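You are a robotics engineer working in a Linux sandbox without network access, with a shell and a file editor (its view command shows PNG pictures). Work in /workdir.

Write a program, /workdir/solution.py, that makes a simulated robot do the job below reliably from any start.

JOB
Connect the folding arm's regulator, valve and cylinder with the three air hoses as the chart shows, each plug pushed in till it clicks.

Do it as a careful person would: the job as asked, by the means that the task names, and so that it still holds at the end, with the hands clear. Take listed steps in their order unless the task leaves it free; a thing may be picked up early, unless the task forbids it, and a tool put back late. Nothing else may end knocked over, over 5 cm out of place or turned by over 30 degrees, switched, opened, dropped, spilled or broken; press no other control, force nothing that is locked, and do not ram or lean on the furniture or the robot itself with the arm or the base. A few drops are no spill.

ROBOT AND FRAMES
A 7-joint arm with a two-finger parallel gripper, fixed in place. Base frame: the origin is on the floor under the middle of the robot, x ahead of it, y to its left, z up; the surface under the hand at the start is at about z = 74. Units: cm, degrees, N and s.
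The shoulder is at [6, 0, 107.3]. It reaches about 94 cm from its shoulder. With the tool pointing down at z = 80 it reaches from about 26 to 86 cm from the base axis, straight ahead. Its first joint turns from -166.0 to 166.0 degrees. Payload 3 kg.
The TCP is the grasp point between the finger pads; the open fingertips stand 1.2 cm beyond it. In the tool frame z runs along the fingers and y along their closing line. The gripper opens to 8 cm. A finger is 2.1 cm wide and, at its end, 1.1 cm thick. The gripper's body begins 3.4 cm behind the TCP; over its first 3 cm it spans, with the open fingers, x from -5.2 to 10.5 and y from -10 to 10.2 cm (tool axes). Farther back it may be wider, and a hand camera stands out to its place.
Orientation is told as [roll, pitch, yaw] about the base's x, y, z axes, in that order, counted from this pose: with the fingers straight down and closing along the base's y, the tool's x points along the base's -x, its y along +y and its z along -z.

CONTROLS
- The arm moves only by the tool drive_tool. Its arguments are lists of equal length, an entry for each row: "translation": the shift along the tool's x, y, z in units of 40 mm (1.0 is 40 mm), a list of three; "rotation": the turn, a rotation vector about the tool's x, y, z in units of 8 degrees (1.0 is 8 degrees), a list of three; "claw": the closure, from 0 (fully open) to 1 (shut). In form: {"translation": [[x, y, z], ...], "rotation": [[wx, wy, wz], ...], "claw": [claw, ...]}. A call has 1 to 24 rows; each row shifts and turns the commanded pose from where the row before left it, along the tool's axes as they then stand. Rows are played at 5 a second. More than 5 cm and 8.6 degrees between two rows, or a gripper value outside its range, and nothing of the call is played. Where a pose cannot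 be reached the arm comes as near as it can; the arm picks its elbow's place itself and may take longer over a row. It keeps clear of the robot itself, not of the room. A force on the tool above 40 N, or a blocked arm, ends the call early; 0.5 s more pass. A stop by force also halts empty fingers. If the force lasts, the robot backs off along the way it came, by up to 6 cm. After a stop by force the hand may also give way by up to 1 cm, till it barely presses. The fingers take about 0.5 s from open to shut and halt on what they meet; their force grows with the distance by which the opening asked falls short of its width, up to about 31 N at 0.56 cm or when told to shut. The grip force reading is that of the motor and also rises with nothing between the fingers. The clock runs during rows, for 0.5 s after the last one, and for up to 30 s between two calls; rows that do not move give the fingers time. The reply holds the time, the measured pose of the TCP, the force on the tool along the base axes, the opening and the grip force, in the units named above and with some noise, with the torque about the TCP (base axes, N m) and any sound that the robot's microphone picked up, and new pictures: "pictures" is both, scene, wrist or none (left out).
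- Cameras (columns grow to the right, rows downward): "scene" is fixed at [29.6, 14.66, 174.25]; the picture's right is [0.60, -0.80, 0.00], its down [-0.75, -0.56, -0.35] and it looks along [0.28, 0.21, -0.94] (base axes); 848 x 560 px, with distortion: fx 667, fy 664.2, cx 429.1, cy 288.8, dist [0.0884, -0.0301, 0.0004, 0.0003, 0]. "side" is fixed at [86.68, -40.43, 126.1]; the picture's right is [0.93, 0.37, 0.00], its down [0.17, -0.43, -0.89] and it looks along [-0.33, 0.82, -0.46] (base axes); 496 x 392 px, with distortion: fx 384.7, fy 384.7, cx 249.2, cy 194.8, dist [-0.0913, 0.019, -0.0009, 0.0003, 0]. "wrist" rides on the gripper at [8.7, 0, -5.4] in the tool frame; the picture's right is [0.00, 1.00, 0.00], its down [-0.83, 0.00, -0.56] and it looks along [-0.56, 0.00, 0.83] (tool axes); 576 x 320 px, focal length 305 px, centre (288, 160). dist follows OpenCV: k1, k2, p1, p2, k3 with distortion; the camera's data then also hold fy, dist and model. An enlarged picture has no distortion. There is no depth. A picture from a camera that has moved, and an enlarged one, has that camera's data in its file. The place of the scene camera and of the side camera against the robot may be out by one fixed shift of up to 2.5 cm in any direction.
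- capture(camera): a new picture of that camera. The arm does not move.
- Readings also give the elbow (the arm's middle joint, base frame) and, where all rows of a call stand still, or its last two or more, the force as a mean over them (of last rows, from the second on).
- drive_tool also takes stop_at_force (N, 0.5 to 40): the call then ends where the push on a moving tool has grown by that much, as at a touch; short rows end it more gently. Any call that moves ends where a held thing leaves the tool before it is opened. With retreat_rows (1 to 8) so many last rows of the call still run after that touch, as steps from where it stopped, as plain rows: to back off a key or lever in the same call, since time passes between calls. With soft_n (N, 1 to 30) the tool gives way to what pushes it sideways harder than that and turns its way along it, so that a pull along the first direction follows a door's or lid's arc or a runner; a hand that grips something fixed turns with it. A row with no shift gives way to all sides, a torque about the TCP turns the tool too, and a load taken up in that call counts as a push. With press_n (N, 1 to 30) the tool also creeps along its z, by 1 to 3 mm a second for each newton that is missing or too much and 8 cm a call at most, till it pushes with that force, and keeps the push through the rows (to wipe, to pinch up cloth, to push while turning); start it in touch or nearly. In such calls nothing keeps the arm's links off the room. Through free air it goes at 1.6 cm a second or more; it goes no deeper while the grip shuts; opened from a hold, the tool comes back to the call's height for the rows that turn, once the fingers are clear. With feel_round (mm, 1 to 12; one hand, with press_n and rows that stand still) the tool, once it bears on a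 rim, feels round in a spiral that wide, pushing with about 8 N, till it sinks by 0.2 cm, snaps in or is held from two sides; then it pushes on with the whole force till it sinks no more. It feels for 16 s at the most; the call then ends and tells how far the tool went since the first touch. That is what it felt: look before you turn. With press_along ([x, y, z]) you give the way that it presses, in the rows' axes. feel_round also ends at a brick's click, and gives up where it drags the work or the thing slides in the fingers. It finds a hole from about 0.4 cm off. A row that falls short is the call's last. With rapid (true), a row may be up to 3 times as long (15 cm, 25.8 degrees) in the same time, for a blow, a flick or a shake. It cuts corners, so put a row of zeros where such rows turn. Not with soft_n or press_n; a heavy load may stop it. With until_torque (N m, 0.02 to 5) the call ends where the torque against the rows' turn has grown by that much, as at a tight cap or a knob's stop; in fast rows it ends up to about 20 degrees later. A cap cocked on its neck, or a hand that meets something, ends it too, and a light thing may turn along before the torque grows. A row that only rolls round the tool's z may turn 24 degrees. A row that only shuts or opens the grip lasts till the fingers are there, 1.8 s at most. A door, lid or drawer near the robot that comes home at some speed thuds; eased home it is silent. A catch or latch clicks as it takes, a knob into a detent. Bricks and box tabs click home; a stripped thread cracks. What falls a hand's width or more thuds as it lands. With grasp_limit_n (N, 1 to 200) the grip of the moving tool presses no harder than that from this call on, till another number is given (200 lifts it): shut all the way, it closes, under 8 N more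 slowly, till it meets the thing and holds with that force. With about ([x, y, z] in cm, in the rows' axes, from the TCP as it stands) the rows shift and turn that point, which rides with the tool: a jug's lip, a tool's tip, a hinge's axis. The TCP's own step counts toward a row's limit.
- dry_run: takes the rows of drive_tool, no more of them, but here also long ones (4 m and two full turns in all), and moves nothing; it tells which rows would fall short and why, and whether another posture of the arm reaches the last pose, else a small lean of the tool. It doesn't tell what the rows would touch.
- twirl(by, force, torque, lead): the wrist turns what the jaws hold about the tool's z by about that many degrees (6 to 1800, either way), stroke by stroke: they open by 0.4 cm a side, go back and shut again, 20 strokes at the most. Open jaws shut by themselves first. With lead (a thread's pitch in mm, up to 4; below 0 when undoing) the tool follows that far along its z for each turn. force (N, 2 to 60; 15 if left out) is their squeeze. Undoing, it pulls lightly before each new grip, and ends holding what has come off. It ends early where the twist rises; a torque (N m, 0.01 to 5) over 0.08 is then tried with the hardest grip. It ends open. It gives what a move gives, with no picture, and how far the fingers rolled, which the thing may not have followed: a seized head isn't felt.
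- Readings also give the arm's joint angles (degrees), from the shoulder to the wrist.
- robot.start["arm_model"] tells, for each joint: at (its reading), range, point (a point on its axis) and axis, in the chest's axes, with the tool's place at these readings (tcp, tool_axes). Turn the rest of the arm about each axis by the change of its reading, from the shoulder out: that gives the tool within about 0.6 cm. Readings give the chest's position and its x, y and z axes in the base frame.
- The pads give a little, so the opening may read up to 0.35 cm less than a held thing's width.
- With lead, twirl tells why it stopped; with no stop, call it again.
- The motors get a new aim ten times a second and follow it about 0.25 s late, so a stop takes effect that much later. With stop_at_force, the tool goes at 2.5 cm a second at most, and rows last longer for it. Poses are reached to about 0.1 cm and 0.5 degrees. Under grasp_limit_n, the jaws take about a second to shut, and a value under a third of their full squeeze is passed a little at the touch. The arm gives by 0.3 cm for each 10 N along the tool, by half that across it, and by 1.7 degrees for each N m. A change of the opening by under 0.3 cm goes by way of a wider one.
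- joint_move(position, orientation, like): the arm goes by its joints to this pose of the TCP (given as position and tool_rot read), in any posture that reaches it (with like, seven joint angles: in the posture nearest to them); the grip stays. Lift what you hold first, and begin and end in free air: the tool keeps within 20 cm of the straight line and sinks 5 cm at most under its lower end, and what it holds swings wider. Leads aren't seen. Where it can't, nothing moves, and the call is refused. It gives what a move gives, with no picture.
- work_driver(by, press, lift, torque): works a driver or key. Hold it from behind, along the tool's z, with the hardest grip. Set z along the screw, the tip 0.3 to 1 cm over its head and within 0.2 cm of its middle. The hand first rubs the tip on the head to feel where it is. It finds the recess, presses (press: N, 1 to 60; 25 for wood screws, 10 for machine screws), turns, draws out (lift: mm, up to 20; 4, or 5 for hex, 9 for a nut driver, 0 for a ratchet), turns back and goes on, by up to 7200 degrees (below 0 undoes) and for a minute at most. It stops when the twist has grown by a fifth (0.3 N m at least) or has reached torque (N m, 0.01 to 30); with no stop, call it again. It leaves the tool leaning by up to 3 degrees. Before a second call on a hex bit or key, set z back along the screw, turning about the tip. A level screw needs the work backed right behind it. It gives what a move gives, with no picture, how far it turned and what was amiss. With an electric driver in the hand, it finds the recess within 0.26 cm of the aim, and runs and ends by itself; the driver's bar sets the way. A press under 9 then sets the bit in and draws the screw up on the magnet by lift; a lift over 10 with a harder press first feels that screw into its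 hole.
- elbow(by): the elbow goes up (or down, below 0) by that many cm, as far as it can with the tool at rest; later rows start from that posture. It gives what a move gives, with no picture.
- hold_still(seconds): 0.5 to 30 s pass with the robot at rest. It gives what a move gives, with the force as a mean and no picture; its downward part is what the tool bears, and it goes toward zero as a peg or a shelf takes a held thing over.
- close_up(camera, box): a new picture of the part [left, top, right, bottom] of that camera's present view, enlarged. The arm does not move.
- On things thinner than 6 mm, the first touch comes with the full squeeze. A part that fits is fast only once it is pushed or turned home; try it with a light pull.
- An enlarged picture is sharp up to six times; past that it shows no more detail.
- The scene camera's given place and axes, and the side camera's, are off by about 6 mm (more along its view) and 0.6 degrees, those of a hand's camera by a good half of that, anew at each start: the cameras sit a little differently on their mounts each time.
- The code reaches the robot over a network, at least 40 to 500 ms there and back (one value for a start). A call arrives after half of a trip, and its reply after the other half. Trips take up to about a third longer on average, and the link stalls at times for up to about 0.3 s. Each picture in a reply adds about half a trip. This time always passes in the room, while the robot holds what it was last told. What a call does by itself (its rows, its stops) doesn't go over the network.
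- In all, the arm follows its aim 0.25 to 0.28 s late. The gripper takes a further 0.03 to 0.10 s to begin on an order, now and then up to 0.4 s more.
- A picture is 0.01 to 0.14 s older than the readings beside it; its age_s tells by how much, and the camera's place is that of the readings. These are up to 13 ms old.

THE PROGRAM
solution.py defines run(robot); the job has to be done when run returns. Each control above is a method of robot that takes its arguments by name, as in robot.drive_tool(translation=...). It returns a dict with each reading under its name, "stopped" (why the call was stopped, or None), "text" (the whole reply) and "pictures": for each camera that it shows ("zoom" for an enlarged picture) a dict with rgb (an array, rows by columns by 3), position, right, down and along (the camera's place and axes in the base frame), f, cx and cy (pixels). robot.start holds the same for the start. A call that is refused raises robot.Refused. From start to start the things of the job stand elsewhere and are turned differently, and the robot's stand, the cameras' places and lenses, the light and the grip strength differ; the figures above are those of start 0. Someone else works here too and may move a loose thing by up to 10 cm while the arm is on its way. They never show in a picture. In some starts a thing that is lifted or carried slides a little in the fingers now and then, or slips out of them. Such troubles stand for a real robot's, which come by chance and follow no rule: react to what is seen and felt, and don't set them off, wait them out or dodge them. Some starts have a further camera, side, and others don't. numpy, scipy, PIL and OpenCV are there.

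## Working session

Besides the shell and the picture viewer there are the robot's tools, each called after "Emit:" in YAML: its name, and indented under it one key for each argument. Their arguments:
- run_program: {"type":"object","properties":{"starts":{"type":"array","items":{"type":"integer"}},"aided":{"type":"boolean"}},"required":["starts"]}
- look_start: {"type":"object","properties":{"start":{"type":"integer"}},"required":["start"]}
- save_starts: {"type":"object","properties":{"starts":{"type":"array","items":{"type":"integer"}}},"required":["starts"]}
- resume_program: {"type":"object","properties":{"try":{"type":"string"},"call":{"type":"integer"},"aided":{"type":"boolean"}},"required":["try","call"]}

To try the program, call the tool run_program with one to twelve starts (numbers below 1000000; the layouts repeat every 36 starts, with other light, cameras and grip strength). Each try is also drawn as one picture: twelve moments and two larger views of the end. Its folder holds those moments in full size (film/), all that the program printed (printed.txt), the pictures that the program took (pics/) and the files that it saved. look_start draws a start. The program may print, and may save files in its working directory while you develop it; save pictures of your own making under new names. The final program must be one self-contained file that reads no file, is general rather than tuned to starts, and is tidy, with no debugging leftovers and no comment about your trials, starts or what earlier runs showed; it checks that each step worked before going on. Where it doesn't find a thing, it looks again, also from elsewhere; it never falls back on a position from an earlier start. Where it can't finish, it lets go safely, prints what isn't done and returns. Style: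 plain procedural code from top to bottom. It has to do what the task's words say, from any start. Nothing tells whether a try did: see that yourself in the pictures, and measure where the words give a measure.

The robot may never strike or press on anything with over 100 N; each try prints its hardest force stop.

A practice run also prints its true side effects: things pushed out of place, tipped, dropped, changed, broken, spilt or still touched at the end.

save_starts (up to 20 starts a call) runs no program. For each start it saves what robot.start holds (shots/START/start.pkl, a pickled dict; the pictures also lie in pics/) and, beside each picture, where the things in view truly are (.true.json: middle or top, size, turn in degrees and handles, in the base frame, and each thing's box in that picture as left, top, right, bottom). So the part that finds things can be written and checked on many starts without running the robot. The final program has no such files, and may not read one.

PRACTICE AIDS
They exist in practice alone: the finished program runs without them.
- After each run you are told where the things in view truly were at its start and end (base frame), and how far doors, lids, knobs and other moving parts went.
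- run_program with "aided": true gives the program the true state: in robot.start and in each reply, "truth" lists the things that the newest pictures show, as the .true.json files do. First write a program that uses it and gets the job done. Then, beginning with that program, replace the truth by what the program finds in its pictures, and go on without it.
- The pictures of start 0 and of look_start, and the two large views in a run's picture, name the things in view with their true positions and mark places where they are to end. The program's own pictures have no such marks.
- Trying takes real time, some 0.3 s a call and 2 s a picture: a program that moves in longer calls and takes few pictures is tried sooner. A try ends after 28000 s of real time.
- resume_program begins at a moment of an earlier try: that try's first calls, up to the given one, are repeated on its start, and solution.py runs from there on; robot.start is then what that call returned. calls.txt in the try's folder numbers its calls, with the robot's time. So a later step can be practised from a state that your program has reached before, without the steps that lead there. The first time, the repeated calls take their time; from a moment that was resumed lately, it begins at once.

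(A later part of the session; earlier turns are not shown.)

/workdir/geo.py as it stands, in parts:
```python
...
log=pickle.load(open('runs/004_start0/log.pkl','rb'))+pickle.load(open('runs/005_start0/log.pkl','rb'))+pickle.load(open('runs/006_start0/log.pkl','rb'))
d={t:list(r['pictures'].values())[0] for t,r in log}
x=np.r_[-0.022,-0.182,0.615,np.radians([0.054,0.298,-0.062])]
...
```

View /workdir/v/a.png

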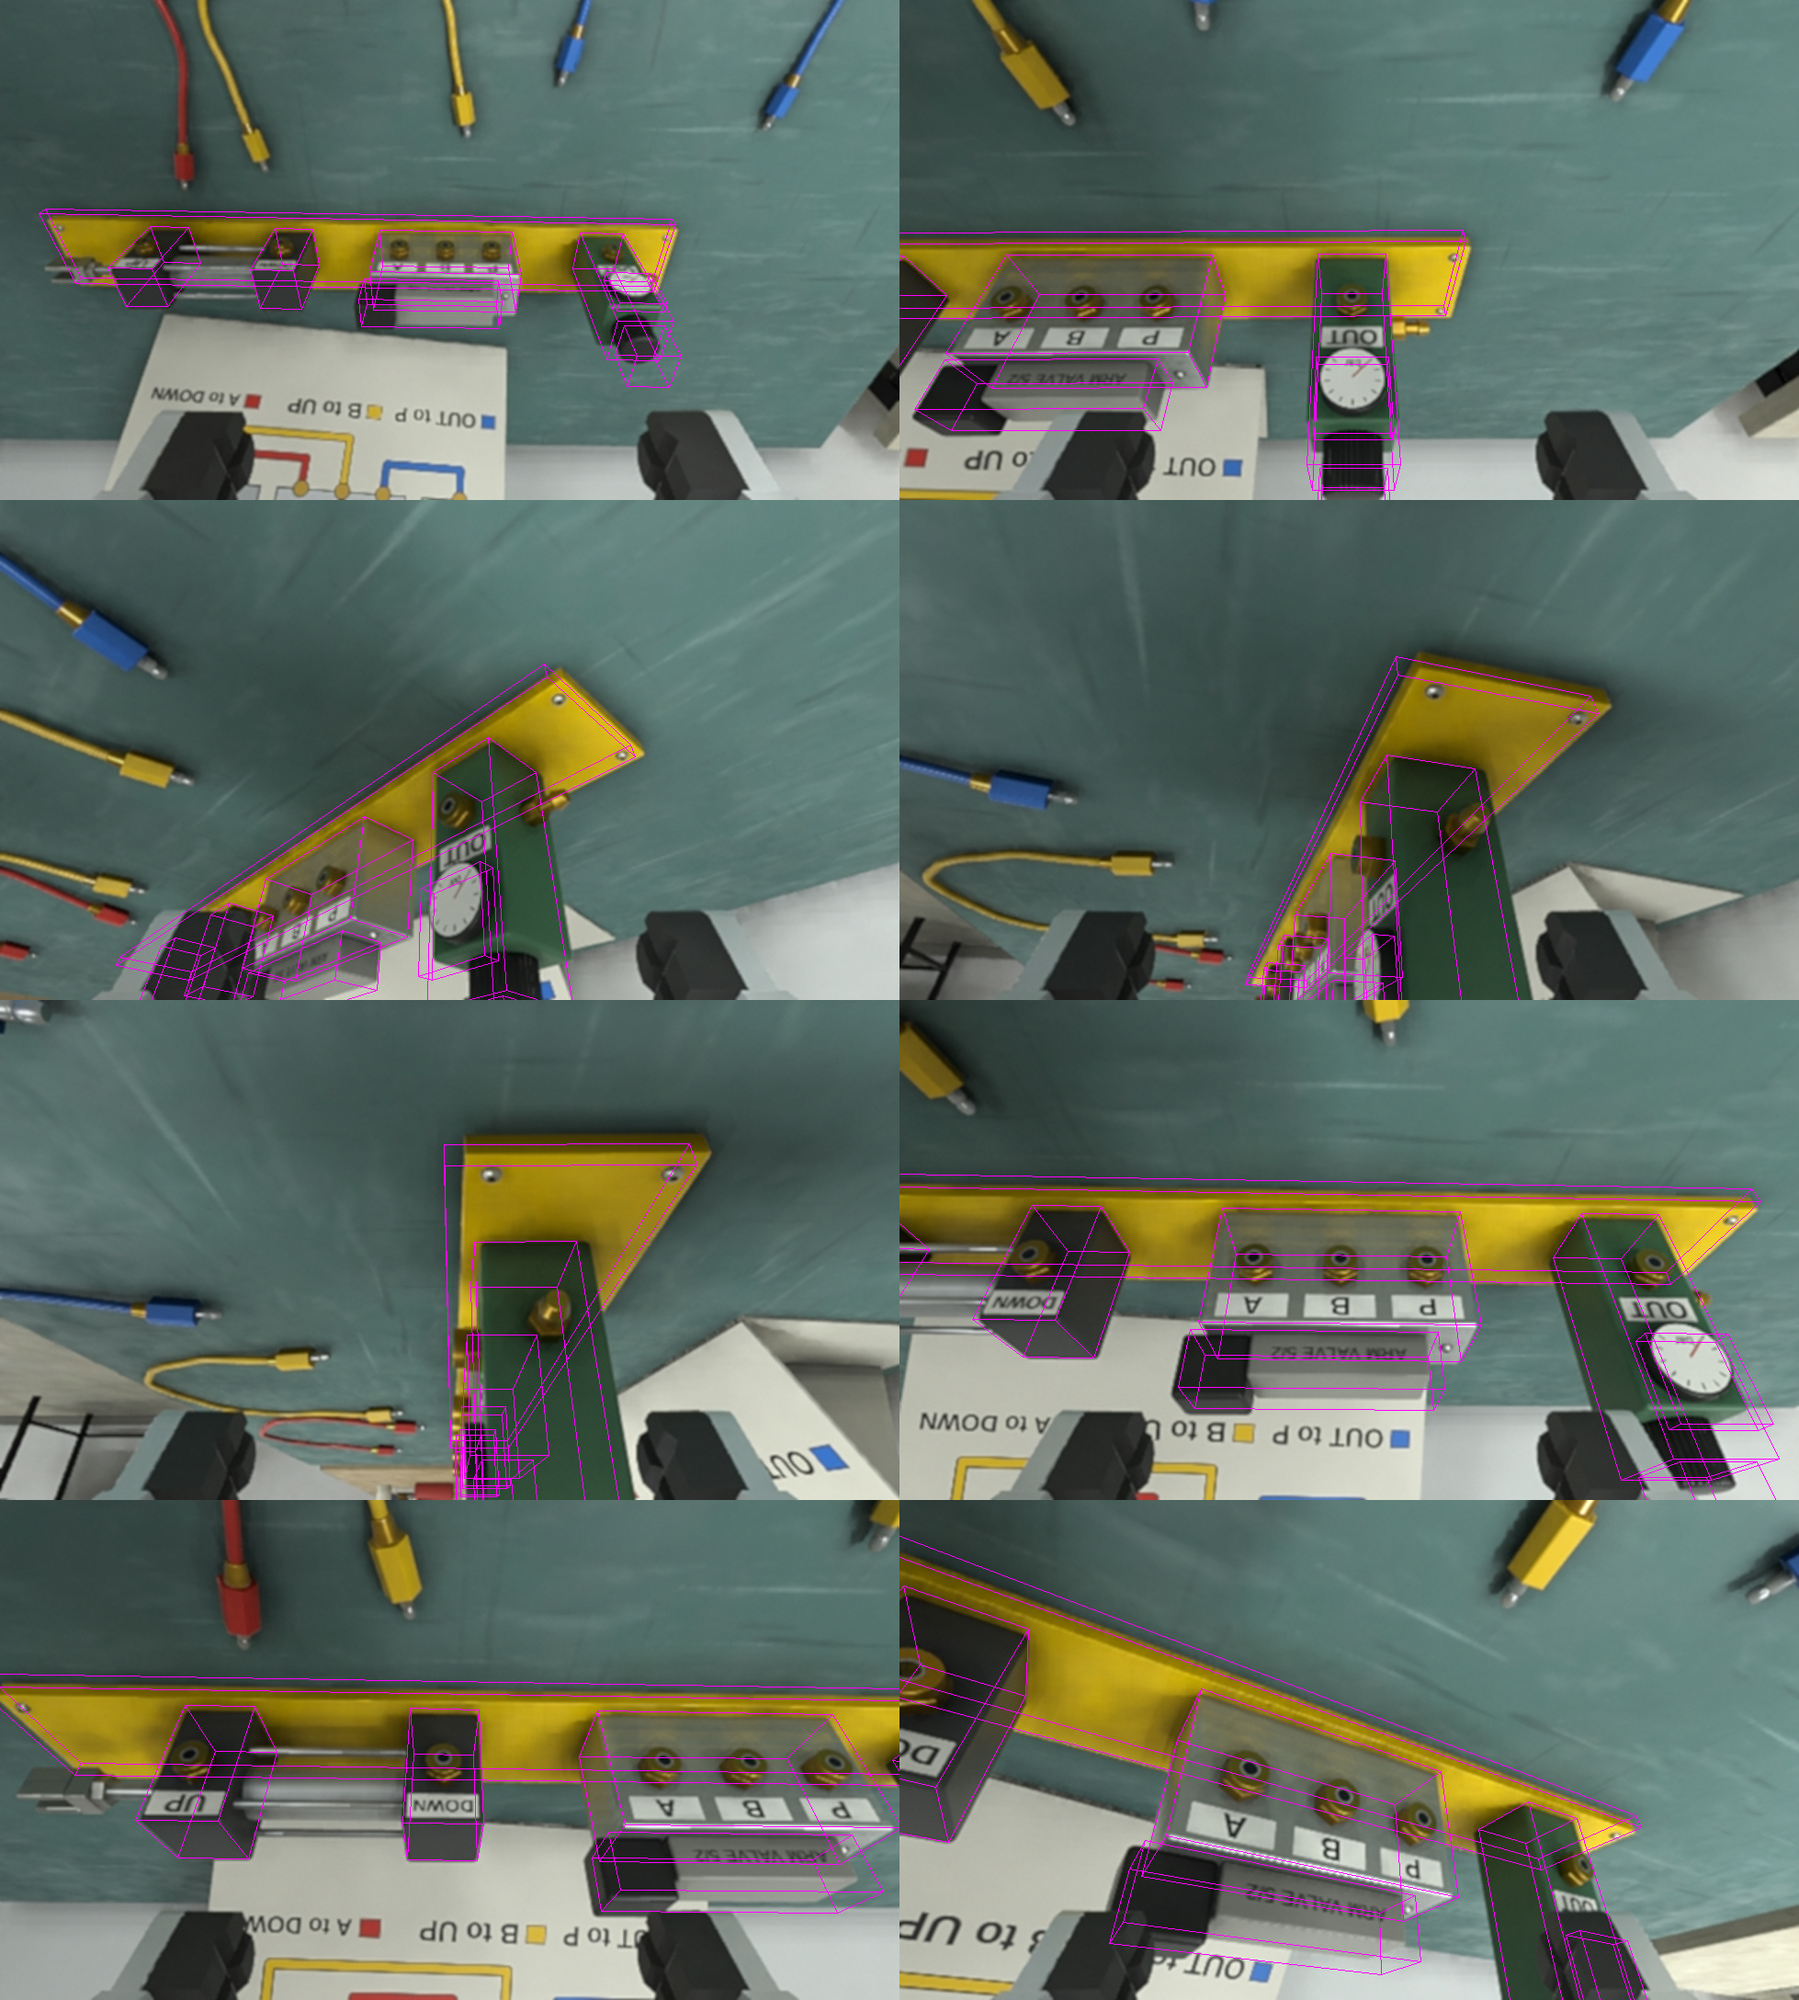

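```bash
mkdir -p /workdir/src; cd /workdir; cat > src/a_head.py <<'E'
"""Connect the regulator, the valve and the cylinder with the three air hoses.

The hand camera finds the rail and is calibrated on its six ports. From then on all is told in the
rail's frame: the origin is on the bench under the mouth of port B, x points into the ports, y to
the left and z up. A pose is [x, y, z, heading, tilt, roll] in cm and degrees; with a positive tilt
the fingers point forward and the camera hangs low behind them.
"""
import cv2
import numpy as np
from scipy import ndimage
from scipy.optimize import least_squares
from scipy.spatial.transform import Rotation

# The chart: each hose with its left and its right port.
CHART = {"blue": ("OUT", "P"), "yellow": ("B", "UP"), "red": ("A", "DOWN")}
COLOURS = tuple(CHART)

# The rail and what stands on it.
BENCH_HEIGHT = 74.0
PORT_Y = {"OUT": 16.5, "P": 4.5, "B": 0.0, "A": -4.5, "DOWN": -16.0, "UP": -29.0}
PORT_Z = 5.15
PLATE = np.array([[0.4, -41.5, 0.0], [9.4, 24.5, 0.8]])
FIXTURES = np.array([
    PLATE,
    [[1.0, 14.2, 0.8], [5.6, 18.8, 13.1]],     # regulator
    [[0.3, 14.5, 8.5], [1.0, 18.5, 12.5]],     # its gauge
    [[1.6, 14.8, 13.1], [5.0, 18.2, 16.6]],    # its knob
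    [[2.5, 18.8, 4.3], [4.1, 21.6, 6.0]],      # its inlet
    [[1.0, -7.0, 0.8], [5.6, 7.0, 8.4]],       # valve
    [[1.6, -7.8, 8.4], [5.0, 5.0, 11.4]],      # its solenoid
    [[1.0, -41.0, 0.8], [5.8, -14.0, 8.4]],    # cylinder
    [[10.0, -45.0, 0.0], [40.0, 28.0, 27.0]],  # where the chart stands
] + [[[0.0, y - 1.0, PORT_Z - 1.0], [1.0, y + 1.0, PORT_Z + 1.1]] for y in PORT_Y.values()])

# A plug, measured from the middle of its hexagon along its axis.
HEX_HALF, HEX_RADIUS, HEX_FLAT = 1.35, 0.85, 0.74
TIP, FERRULE_END, HOSE_RADIUS = 2.75, -2.3, 0.33

# The arm and the hand, in the base frame and the tool frame.
SHOULDER = np.array([6.0, 0.0, 107.3])
FINGERS_DOWN = np.diag([-1.0, 1.0, -1.0])
CAMERA_PLACE = np.array([8.7, 0.0, -5.35])
CAMERA_AXES = np.array([[0.0, 1.0, 0.0], [-0.8275, 0.0, -0.5614], [-0.5614, 0.0, 0.8275]])
FINGER_ROW = 254    # below this row the fingers are in the hand camera's picture
FULL_GAP = 8.0
UP = np.array([0.0, 0.0, 1.0])
E
cat > src/b_move.py <<'E'


# ---------------------------------------------------------------- geometry

def turn(heading, tilt=0.0, roll=0.0):
    """The axes (columns) of a frame whose x points along the heading and rises by the tilt."""
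    return Rotation.from_euler("ZYX", [heading, -tilt, roll], degrees=True).as_matrix()


def tool_axes(pose):
    return turn(*pose[3:]) @ FINGERS_DOWN


def shifted(pose, by):
    return np.r_[pose[:3] + by, pose[3:]]


def wrapped(heading):
    """The heading in the range through which the wrist can turn."""
    return (heading + 150.0) % 360.0 - 150.0


def port_mouth(port):
    return np.array([0.0, PORT_Y[port], PORT_Z])


def box_distance(points, box):
    """The signed distance of points from a box that is given by two corners."""
    beyond = np.maximum(box[0] - points, points - box[1])
    return np.linalg.norm(np.maximum(beyond, 0.0), axis=-1) + np.minimum(beyond.max(axis=-1), 0.0)


def spare_reach(bot, pose):
    """By how much the arm could stretch farther at this pose."""
    along = bot["axes"] @ tool_axes(pose)[:, 2]
    to_wrist = bot["origin"] + bot["axes"] @ pose[:3] - 20.7 * along - SHOULDER
    axial = to_wrist @ along
    return 71.0 - np.hypot(axial, np.linalg.norm(to_wrist - axial * along) - 8.8)


# ---------------------------------------------------------------- moving

def take_reply(bot, reply):
    bot["reply"] = reply
    bot["heard"] += " " + str(reply.get("heard") or "")
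    return reply


def tool_pose(bot):
    reply = bot["reply"]
    place = bot["axes"].T @ (np.array(reply["position"]) - bot["origin"])
    axes = bot["axes"].T @ Rotation.from_euler("xyz", reply["tool_rot"], degrees=True).as_matrix()
    heading, pitch, roll = Rotation.from_matrix(axes).as_euler("ZYX", degrees=True)
    return np.r_[place, wrapped(heading), -pitch, roll]


def rows_through(start, poses, step):
    """The rows for drive_tool that lead from the start through the poses."""
    shifts, turns = [], []
    for goal in poses:
        way = goal - start
        count = int(max(np.linalg.norm(way[:3]) / step, np.linalg.norm(way[3:]) / 6.5)) + 1
        for row in range(count):
            here, there = start + way * row / count, start + way * (row + 1) / count
            axes = tool_axes(here)
            shifts.append((axes.T @ (there[:3] - here[:3]) / 4.0).tolist())
            spin = Rotation.from_matrix(axes.T @ tool_axes(there)).as_rotvec(degrees=True)
            turns.append((spin / 8.0).tolist())
        start = goal
    return shifts, turns


def move(bot, *poses, step=4.0, rest=0, **options):
    """Go through the poses in straight lines. Tells whether the arm got to the end."""
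    shifts, turns = rows_through(tool_pose(bot), poses, step)
    shifts += [[0.0, 0.0, 0.0]] * rest
    turns += [[0.0, 0.0, 0.0]] * rest
    for first in range(0, len(shifts), 24):
        part = slice(first, first + 24)
        reply = take_reply(bot, bot["robot"].drive_tool(
            translation=shifts[part], rotation=turns[part],
            claw=[bot["claw"]] * len(shifts[part]), **options))
        if reply["stopped"]:
            print("   stop:", reply["stopped"], tool_pose(bot).round(1), "goal", poses[-1].round(1))  #dev
            return False
    return True


def settle_on(bot, pose, within=0.08, **options):
    """Take out what the arm's friction leaves of the way to a pose close by."""
    for _ in range(3):
        miss = pose - tool_pose(bot)
        if np.linalg.norm(miss[:3]) < within and np.abs(miss[3:]).max() < 0.8:
            break
        if not move(bot, pose - 0.25 * miss, **options):
            return False
    return True


def set_gap(bot, gap):
    """Open or shut the fingers where they stand, and tell the opening that they then have."""
    bot["claw"] = float(np.clip(1.0 - gap / FULL_GAP, 0.0, 1.0))
    still = [[0.0, 0.0, 0.0]] * 3
    reply = bot["robot"].drive_tool(translation=still, rotation=still, claw=[bot["claw"]] * 3)
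    return take_reply(bot, reply)["finger_gap"]


# ---------------------------------------------------------------- cameras

def make_view(bot, picture, on_hand=True):
    """A picture with its camera in the working frame, and the hand camera's mount put right."""
    axes = np.array([picture["right"], picture["down"], picture["along"]], float) @ bot["axes"]
    view = {
        "rgb": np.asarray(picture["rgb"]),
        "place": bot["axes"].T @ (np.asarray(picture["position"], float) - bot["origin"]),
        "axes": axes,
        "focal": np.array([picture["f"], picture.get("fy", picture["f"])], float),
        "centre": np.array([picture["cx"], picture["cy"]], float) - 0.5,
        "dist": np.asarray(picture.get("dist", np.zeros(5)), float),
    }
    return remounted(view, bot["mount"]) if on_hand else view


def remounted(view, mount):
    """The view of a camera that is shifted and turned on its mount, along its own axes."""
    axes = Rotation.from_rotvec(mount[3:], degrees=True).as_matrix().T @ view["axes"]
    return dict(view, place=view["place"] + mount[:3] @ view["axes"], axes=axes)


def project(view, points):
    """The pixels of points, and their depths."""
    local = (points - view["place"]) @ view["axes"].T
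    depth = local[..., 2]
    flat = local[..., :2] / np.maximum(depth, 0.1)[..., None]
    if view["dist"].any():
        square = np.minimum((flat ** 2).sum(axis=-1, keepdims=True), 1.5)
        flat = flat * (1.0 + view["dist"][0] * square + view["dist"][1] * square ** 2)
    return flat * view["focal"] + view["centre"], depth


def sample(view, image, points):
    """What an image of this view holds at a grid of points; 0 outside the picture."""
    pixels = project(view, points)[0].astype(np.float32)
    return cv2.remap(image, pixels[..., 0], pixels[..., 1], cv2.INTER_LINEAR)


def ramp(values, low, high):
    return np.clip((values - low) / (high - low), 0.0, 1.0)


def colour_maps(rgb):
    """For each hose colour, how much each pixel has it, from 0 to 1."""
    r, g, b = np.moveaxis(rgb.astype(np.float32) + 5.0, 2, 0)
    redness = (r - g) / (r + g)
    return {
        "blue": ramp((b - g) / (b + g), 0.06, 0.18),
        "red": ramp(redness, 0.14, 0.34) * (1.0 - ramp((g - b) / (g + b), 0.22, 0.36)),
        "yellow": ramp((g - b) / (g + b), 0.22, 0.46) * ramp(redness, -0.14, -0.06),
    }


def aiming_pose(bot, target, heading, tilt, roll, distance, low=0.0):
    """The pose from which the hand camera sees the target, drawn in where it is out of reach."""
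    axes = tool_axes(np.r_[0.0, 0.0, 0.0, heading, tilt, roll])
    sight = axes @ (CAMERA_AXES[2] + low * CAMERA_AXES[1])
    place = target - distance * sight / np.linalg.norm(sight) - axes @ CAMERA_PLACE
    pose = np.r_[place, heading, tilt, roll]
    inward = bot["axes"].T @ (SHOULDER - bot["origin"]) - place
    inward[2] = 0.0
    for _ in range(40):
        if spare_reach(bot, pose) > 1.0:
            break
        pose = shifted(pose, inward / np.linalg.norm(inward))
    return pose


def hand_view(bot):
    return make_view(bot, bot["robot"].capture(camera="wrist")["pictures"]["wrist"])


def view_from(bot, pose):
    move(bot, pose, rest=2)
    return hand_view(bot)
E
cat > src/c_rail.py <<'E'


# ---------------------------------------------------------------- finding the rail

def set_frame(bot, place, heading):
    """Make the frame at this place and heading, told in the working frame, the working frame."""
    bot["origin"] = bot["origin"] + bot["axes"] @ place
    bot["axes"] = bot["axes"] @ turn(heading)


def find_plate(view, middle, span, cell, headings):
    """The best fit of the yellow plate on the bench: its score, and the rail frame that it gives."""
    yellow = colour_maps(view["rgb"])["yellow"]
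    steps = np.arange(-span, span, cell)
    grid = np.stack(np.meshgrid(steps, steps, [0.7], indexing="ij"), axis=-1)[:, :, 0]
    width, length = np.round((PLATE[1, :2] - PLATE[0, :2]) / cell).astype(int) | 1
    rim = 2 * int(2.5 / cell)
    best = (-1.0, None, None)
    for heading in headings:
        points = grid @ turn(heading).T + middle
        seen = sample(view, yellow, points)
        inner = cv2.blur(seen, (length, width), borderType=cv2.BORDER_CONSTANT)
        outer = cv2.blur(seen, (length + rim, width + rim), borderType=cv2.BORDER_CONSTANT)
        around = outer * (length + rim) * (width + rim) / (length * width) - inner
        score = inner - 1.5 * around
        at = np.unravel_index(score.argmax(), score.shape)
        if score[at] > best[0]:
            best = (score[at], points[at] - turn(heading) @ np.r_[PLATE.mean(axis=0)[:2], 0.7], heading)
    return best


def spot_rail(bot):
    """The rough rail frame from the fixed cameras or, failing them, from a sweep with the hand."""
    def best_of(views):
        fits = [find_plate(view, np.array([55.0, 0.0, 0.0]), 115.0, 0.6, np.arange(-90.0, 90.0, 2.5))
                for view in views]
        return max(fits, key=lambda fit: fit[0])

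    pictures = bot["robot"].start["pictures"]
    score, place, heading = best_of(
        [make_view(bot, picture, name == "wrist") for name, picture in pictures.items()])
    for bearing in (30.0, 0.0, -30.0, -60.0, 60.0, 90.0):
        if score > 0.22:
            break
        pose = np.r_[turn(bearing) @ [50.0, 0.0, 42.0], bearing, 0.0, 0.0]
        views = [view_from(bot, pose)]
        views.append(make_view(bot, bot["robot"].capture(camera="scene")["pictures"]["scene"], False))
        score, place, heading = best_of(views)
    if score <= 0.22:
        return False
    if (turn(heading)[:, 0] @ place) < 0.0:
        middle = np.r_[PLATE.mean(axis=0)[:2], 0.0]
        place, heading = place + 2.0 * turn(heading) @ middle, heading + 180.0
    set_frame(bot, place, heading)
    print("rough rail", round(score, 2), place.round(1), heading)  #dev
    return True


def find_bore(view, guess, span):
    """The pixel of the port's mouth near a guess, and how well it matches: a dark bore, a grey
    ring and a brass face."""
    cell, half = 0.04, 19
    count = half + int(span / cell)
    steps = np.arange(-count, count + 1) * cell
    face = guess + np.stack(np.meshgrid([0.0], steps, steps, indexing="ij"), axis=-1)[0]
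    patch = sample(view, view["rgb"].astype(np.float32), face)
    radius = np.hypot(*np.mgrid[-half:half + 1, -half:half + 1])[..., None] * cell
    bore, ring = ramp(radius, 0.32, 0.36), ramp(radius, 0.40, 0.44)
    pattern = (1 - bore) * [25, 28, 28] + (bore - ring) * [125, 125, 120] + ring * [105, 80, 20]
    blur = 0.9 * np.linalg.norm(guess - view["place"]) / view["focal"][0] / cell
    pattern = cv2.GaussianBlur(pattern.astype(np.float32), (0, 0), blur)
    disc = np.repeat(radius < 0.72, 3, axis=2).astype(np.float32)
    match = cv2.matchTemplate(patch, pattern, cv2.TM_CCOEFF_NORMED, mask=disc)
    match = np.nan_to_num(match, nan=0.0, posinf=0.0, neginf=0.0)
    i, j = np.add(np.unravel_index(match[1:-1, 1:-1].argmax(), np.subtract(match.shape, 2)), 1)
    offsets = [0.5 * (a - c) / min(a - 2 * b + c, -1e-6)
               for a, b, c in (match[i - 1:i + 2, j], match[i, j - 1:j + 2])]
    found = face[i + half, j + half] + np.r_[0.0, np.clip(offsets, -1.0, 1.0)] * cell
    return project(view, found)[0], match[i, j]


def fit_ports(views, guess, span):
    """Fit the rail frame (place, heading) and the camera's mount to the ports in the views.
    Gives these ten numbers, the count of sightings that agree, and their scatter in pixels."""
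    def as_seen(view, unknowns):
        view = remounted(view, unknowns[4:])
        axes = turn(unknowns[3])
        return dict(view, place=(view["place"] - unknowns[:3]) @ axes, axes=view["axes"] @ axes)

    sightings = []
    for index, view in enumerate(views):
        view = as_seen(view, guess)
        for port in PORT_Y:
            (u, v), _ = project(view, port_mouth(port))
            sight = port_mouth(port) - view["place"]
            if 20 < u < 556 and 20 < v < FINGER_ROW - 10 and sight[0] > 0.55 * np.linalg.norm(sight):
                pixel, match = find_bore(view, port_mouth(port), span)
                if match > 0.6:
                    sightings.append((index, port_mouth(port), pixel))
    if len(sightings) < 3:
        return guess, 0, np.inf

    def misses(unknowns):
        seen = [as_seen(view, unknowns) for view in views]
        errors = [project(seen[index], mouth)[0] - pixel for index, mouth, pixel in sightings]
        return np.r_[np.ravel(errors), 0.3 * unknowns[4:], 0.05 * unknowns[:4]]

    fit = least_squares(misses, guess, loss="soft_l1", f_scale=0.3)
    errors = np.linalg.norm(fit.fun[:-10].reshape(-1, 2), axis=1)
    return fit.x, int((errors < 1.0).sum()), float(np.median(errors))


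def measure_rail(bot, variant):
    """Refine the rail frame from above, then calibrate it and the camera's mount on the ports."""
    overview = aiming_pose(bot, np.array([3.0, -8.0, 0.0]), 0.0, -5.0, 0.0, 48.0 + 5.0 * variant)
    score, place, heading = find_plate(
        view_from(bot, overview), np.array([5.0, -8.0, 0.0]), 55.0, 0.2, np.arange(-12.0, 12.1, 0.5))
    print("plate", round(score, 2), place.round(2), heading)  #dev
    if score < 0.25:
        return False
    set_frame(bot, place, heading)
    looks = [(-22.0, 15.0, 22.0, 0.0), (0.0, 30.0, 20.0, 0.0), (0.0, 0.0, 18.0, 22.0),
             (0.0, 0.0, 0.0, 0.0), (0.0, 0.0, 28.0, 0.0), (0.0, 0.0, 18.0, -22.0),
             (0.0, -30.0, 20.0, 0.0), (10.0, 0.0, 20.0, 0.0)]
    views = []
    for y, heading, tilt, roll in looks:
        target = np.array([0.0, y + variant, PORT_Z])
        pose = aiming_pose(bot, target, heading, tilt, roll, 25.0 + variant, low=0.1)
        views.append(view_from(bot, pose))
    unknowns = np.zeros(10)
    for span in (1.6, 0.6, 0.3):
        unknowns, count, scatter = fit_ports(views, unknowns, span)
        print("ports", unknowns.round(3), count, round(scatter, 3))  #dev
    if count < 16 or scatter > 0.5:
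        return False
    set_frame(bot, unknowns[:3], unknowns[3])
    bot["mount"] = unknowns[4:]
    return True
E
cat > mk.py <<'E'
import sys,re
# usage: mk.py [final] parts...
a=sys.argv[1:]; final=a[0]=='final'
if final: a=a[1:]
t=''.join(open(f).read() for f in a)
if final: t=''.join(l for l in t.splitlines(True) if not l.rstrip().endswith('#dev'))
open('solution.py','w').write(t)
E
cat > src/x_collect.py <<'E'


def run(robot):
    import pickle
    bot = {"robot": robot, "reply": robot.start, "heard": "", "claw": 0.0,
           "origin": BENCH_HEIGHT * UP, "axes": np.eye(3), "mount": np.zeros(6)}
    print(spot_rail(bot), measure_rail(bot, 0))
    print("FRAME", bot["origin"].round(2), np.degrees(np.arctan2(bot["axes"][1,0], bot["axes"][0,0])).round(2), bot["mount"].round(2))
    views=[]; T={}
    for x,y,h,t,r,d in [(-14,28,10,-5,0,40),(-14,10,0,-20,0,42),(-14,-16,0,-5,0,42),(-14,-38,-15,-15,0,40)]:
        pose=aiming_pose(bot,np.array([x,y,0.]),h,t,r,d,low=-.1)
        views.append(view_from(bot,pose)); print(pose.round(1),bot["reply"]["joint angles"],bot["reply"]["elbow"])
        for th in robot.capture(camera="wrist")["truth"] if 0 else bot["reply"]["truth"]: T[(th["name"],tuple(th["centre"]))]=th
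    for th in robot.start["truth"]: T[(th["name"],tuple(th["centre"]))]=th
    pickle.dump(dict(views=views,origin=bot["origin"],axes=bot["axes"],truth=list(T.values())),open("data.pkl","wb"))
E
python3 mk.py src/a_head.py src/b_move.py src/c_rail.py src/x_collect.py
cat > t_rough.py <<'E'
from solution import *
import pickle,time
for s in range(26):
    d=pickle.load(open(f'shots/{s}/start.pkl','rb'))
    bot={"origin": BENCH_HEIGHT * UP, "axes": np.eye(3), "mount": np.zeros(6)}
    t=time.time(); out=[]
    for n,p in d['pictures'].items():
        sc,pl,h=find_plate(make_view(bot,p,n=='wrist'),np.array([55.0, 0.0, 0.0]), 115.0, 0.6, np.arange(-90.0, 90.0, 2.5))
        out.append(f"{n} {sc:.2f} {pl[:2].round(1)} {h}")
    print(s,*out,round(time.time()-t,1),sep=' | ')
E
python3 t_rough.py
```

```text
0 | scene 0.50 [62.5 46.1] 45.0 | wrist 0.38 [60.4 48.2] 45.0 | side 0.45 [60.1 44.2] 47.5 | 6.6
1 | scene 0.47 [54.4 39.7] 45.0 | wrist 0.34 [57.4 36.8] 45.0 | side 0.48 [55.7 39.3] 45.0 | 6.8
2 | scene 0.47 [63.8 44. ] 45.0 | wrist 0.35 [84.8 23.6] 42.5 | side 0.48 [63.1 43.7] 42.5 | 6.6
3 | scene 0.44 [56.1 39.7] 45.0 | wrist 0.49 [52.3 41. ] 45.0 | side 0.49 [54.9 40.2] 45.0 | 5.4
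4 | scene 0.49 [52.7 46.5] 45.0 | wrist 0.49 [52.3 47. ] 45.0 | side 0.37 [53.2 47. ] 45.0 | 6.4
5 | scene 0.51 [53.6 44. ] 45.0 | wrist 0.44 [65.  35.9] 45.0 | side 0.45 [55.  42.7] 42.5 | 6.1
6 | scene 0.47 [60.8 51.2] 45.0 | wrist 0.48 [62.5 46.1] 45.0 | side 0.39 [58.7 49.4] 42.5 | 6.3
7 | scene 0.52 [55.7 51.2] 45.0 | wrist 0.28 [82.9 24.9] 45.0 | side 0.43 [54. 52.] 45.0 | 6.6
8 | scene 0.50 [56.6 44.4] 45.0 | wrist 0.44 [66.3 33.8] 45.0 | side 0.52 [57.  43.1] 45.0 | 5.8
9 | scene 0.55 [55.3 43.1] 45.0 | wrist 0.40 [66.7 34.2] 45.0 | side 0.35 [56.7 42.7] 42.5 | 5.1
10 | scene 0.46 [64.6 36.3] 45.0 | wrist 0.44 [71.  27.4] 45.0 | side 0.32 [65.3 33.9] 47.5 | 4.9
11 | scene 0.48 [59.1 51.2] 45.0 | wrist 0.31 [82.  25.7] 45.0 | side 0.38 [59.1 48.5] 47.5 | 4.9
12 | scene 0.49 [ 78.4 -10.7] 2.5 | wrist 0.38 [ 80.3 -27.8] -2.5 | side 0.55 [ 76.6 -12. ] 2.5 | 5.0
13 | scene 0.44 [61.6 48.6] 45.0 | wrist 0.51 [60.8 47.8] 45.0 | side 0.43 [61.3 46.4] 47.5 | 5.4
14 | scene 0.49 [62.1 33.8] 45.0 | wrist 0.49 [65.  28.3] 45.0 | side 0.50 [61.  33.6] 42.5 | 5.2
15 | scene 0.50 [58.7 52.5] 45.0 | wrist 0.49 [62.5 46.1] 45.0 | side 0.43 [57.  52.5] 45.0 | 5.0
16 | scene 0.48 [57.  49.9] 45.0 | wrist 0.53 [58.7 49.9] 45.0 | side 0.52 [55.6 51.7] 47.5 | 4.8
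17 | scene 0.44 [65.5 46.5] 45.0 | wrist 0.53 [63.8 44. ] 45.0 | side 0.49 [65.5 44.8] 45.0 | 4.6
18 | scene 0.50 [53.6 47.4] 45.0 | wrist 0.24 [74.  26.2] 45.0 | side 0.43 [52.3 46.1] 45.0 | 5.0
19 | scene 0.49 [65.  39.3] 45.0 | wrist 0.24 [84.6 16.4] 45.0 | side 0.45 [63.8 39.7] 45.0 | 5.0
20 | scene 0.46 [64.2 42.7] 45.0 | wrist 0.48 [62.9 44. ] 45.0 | side 0.45 [64.6 43.1] 45.0 | 4.9
21 | scene 0.56 [52.7 40.6] 45.0 | wrist 0.44 [56.1 37.2] 45.0 | side 0.41 [51.5 39.5] 42.5 | 4.7
22 | scene 0.51 [55.3 38.9] 45.0 | wrist 0.35 [76.5 16.8] 45.0 | side 0.46 [55.7 36.8] 45.0 | 4.8
23 | scene 0.49 [53.2 42.7] 45.0 | wrist 0.34 [52.3 41. ] 45.0 | side 0.46 [54.4 44. ] 45.0 | 4.8
24 | scene 0.44 [53.1 57.3] 42.5 | wrist 0.40 [52.6 55.2] 42.5 | side 0.37 [53.3 55.4] 47.5 | 4.6
25 | scene 0.44 [53.6 39.7] 45.0 | wrist 0.41 [53.2 41. ] 45.0 | side 0.46 [54.  39.3] 45.0 | 4.7
```

```bash
cd /workdir; python3 - <<'E'
t=open('src/c_rail.py').read()
a=t.index('def spot_rail'); b=t.index('def find_bore')
t=t[:a]+'''def spot_rail(bot, sweep):
    """Set the rough rail frame from the fixed cameras or, with sweep, from a look round with the
    hand camera. Tells whether the rail was seen."""
    bot["origin"], bot["axes"] = BENCH_HEIGHT * UP, np.eye(3)
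    fixed = [name for name in ("scene", "side") if name in bot["robot"].start["pictures"]]
    for source in (30.0, 0.0, -30.0, -60.0, 60.0) if sweep else fixed:
        if sweep:
            view = view_from(bot, np.r_[turn(source) @ [48.0, 0.0, 42.0], source, 0.0, 0.0])
        else:
            view = make_view(bot, bot["robot"].capture(camera=source)["pictures"][source], False)
        score, place, heading = find_plate(
            view, np.array([55.0, 0.0, 0.0]), 100.0, 0.7, np.arange(-90.0, 90.0, 2.5))
        if score > 0.3:
            if turn(heading)[:, 0] @ place < 0.0:
                place = place + 2.0 * turn(heading) @ np.r_[PLATE.mean(axis=0)[:2], 0.0]
                heading += 180.0
            set_frame(bot, place, heading)
            print("rough rail", round(score, 2), place.round(1), heading)  #dev
            return True
    return False


'''+t[b:]
t=t.replace('''    overview = aiming_pose(bot, np.array([3.0, -8.0, 0.0]), 0.0, -5.0, 0.0, 48.0 + 5.0 * variant)
    score, place, heading = find_plate(
        view_from(bot, overview), np.array([5.0, -8.0, 0.0]), 55.0, 0.2, np.arange(-12.0, 12.1, 0.5))
    print("plate", round(score, 2), place.round(2), heading)  #dev
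    if score < 0.25:
        return False
    set_frame(bot, place, heading)
''','''    middle = np.array([4.0, -8.0, 0.0])
    for _ in range(3):
        view = view_from(bot, aiming_pose(bot, middle, 0.0, -5.0, 0.0, 50.0 + 3.0 * variant))
        score, place, heading = find_plate(view, middle, 55.0, 0.25, np.arange(-10.0, 10.1, 0.5))
        print("plate", round(score, 2), place.round(2), heading)  #dev
        if score < 0.25:
            return False
        set_frame(bot, place, heading)
        if np.linalg.norm(place) < 7.0:
            break
''')
open('src/c_rail.py','w').write(t)
E
sed -i 's/spot_rail(bot)/spot_rail(bot, False)/' src/x_collect.py
python3 mk.py src/a_head.py src/b_move.py src/c_rail.py src/x_collect.py
```

```text
(no output)
```

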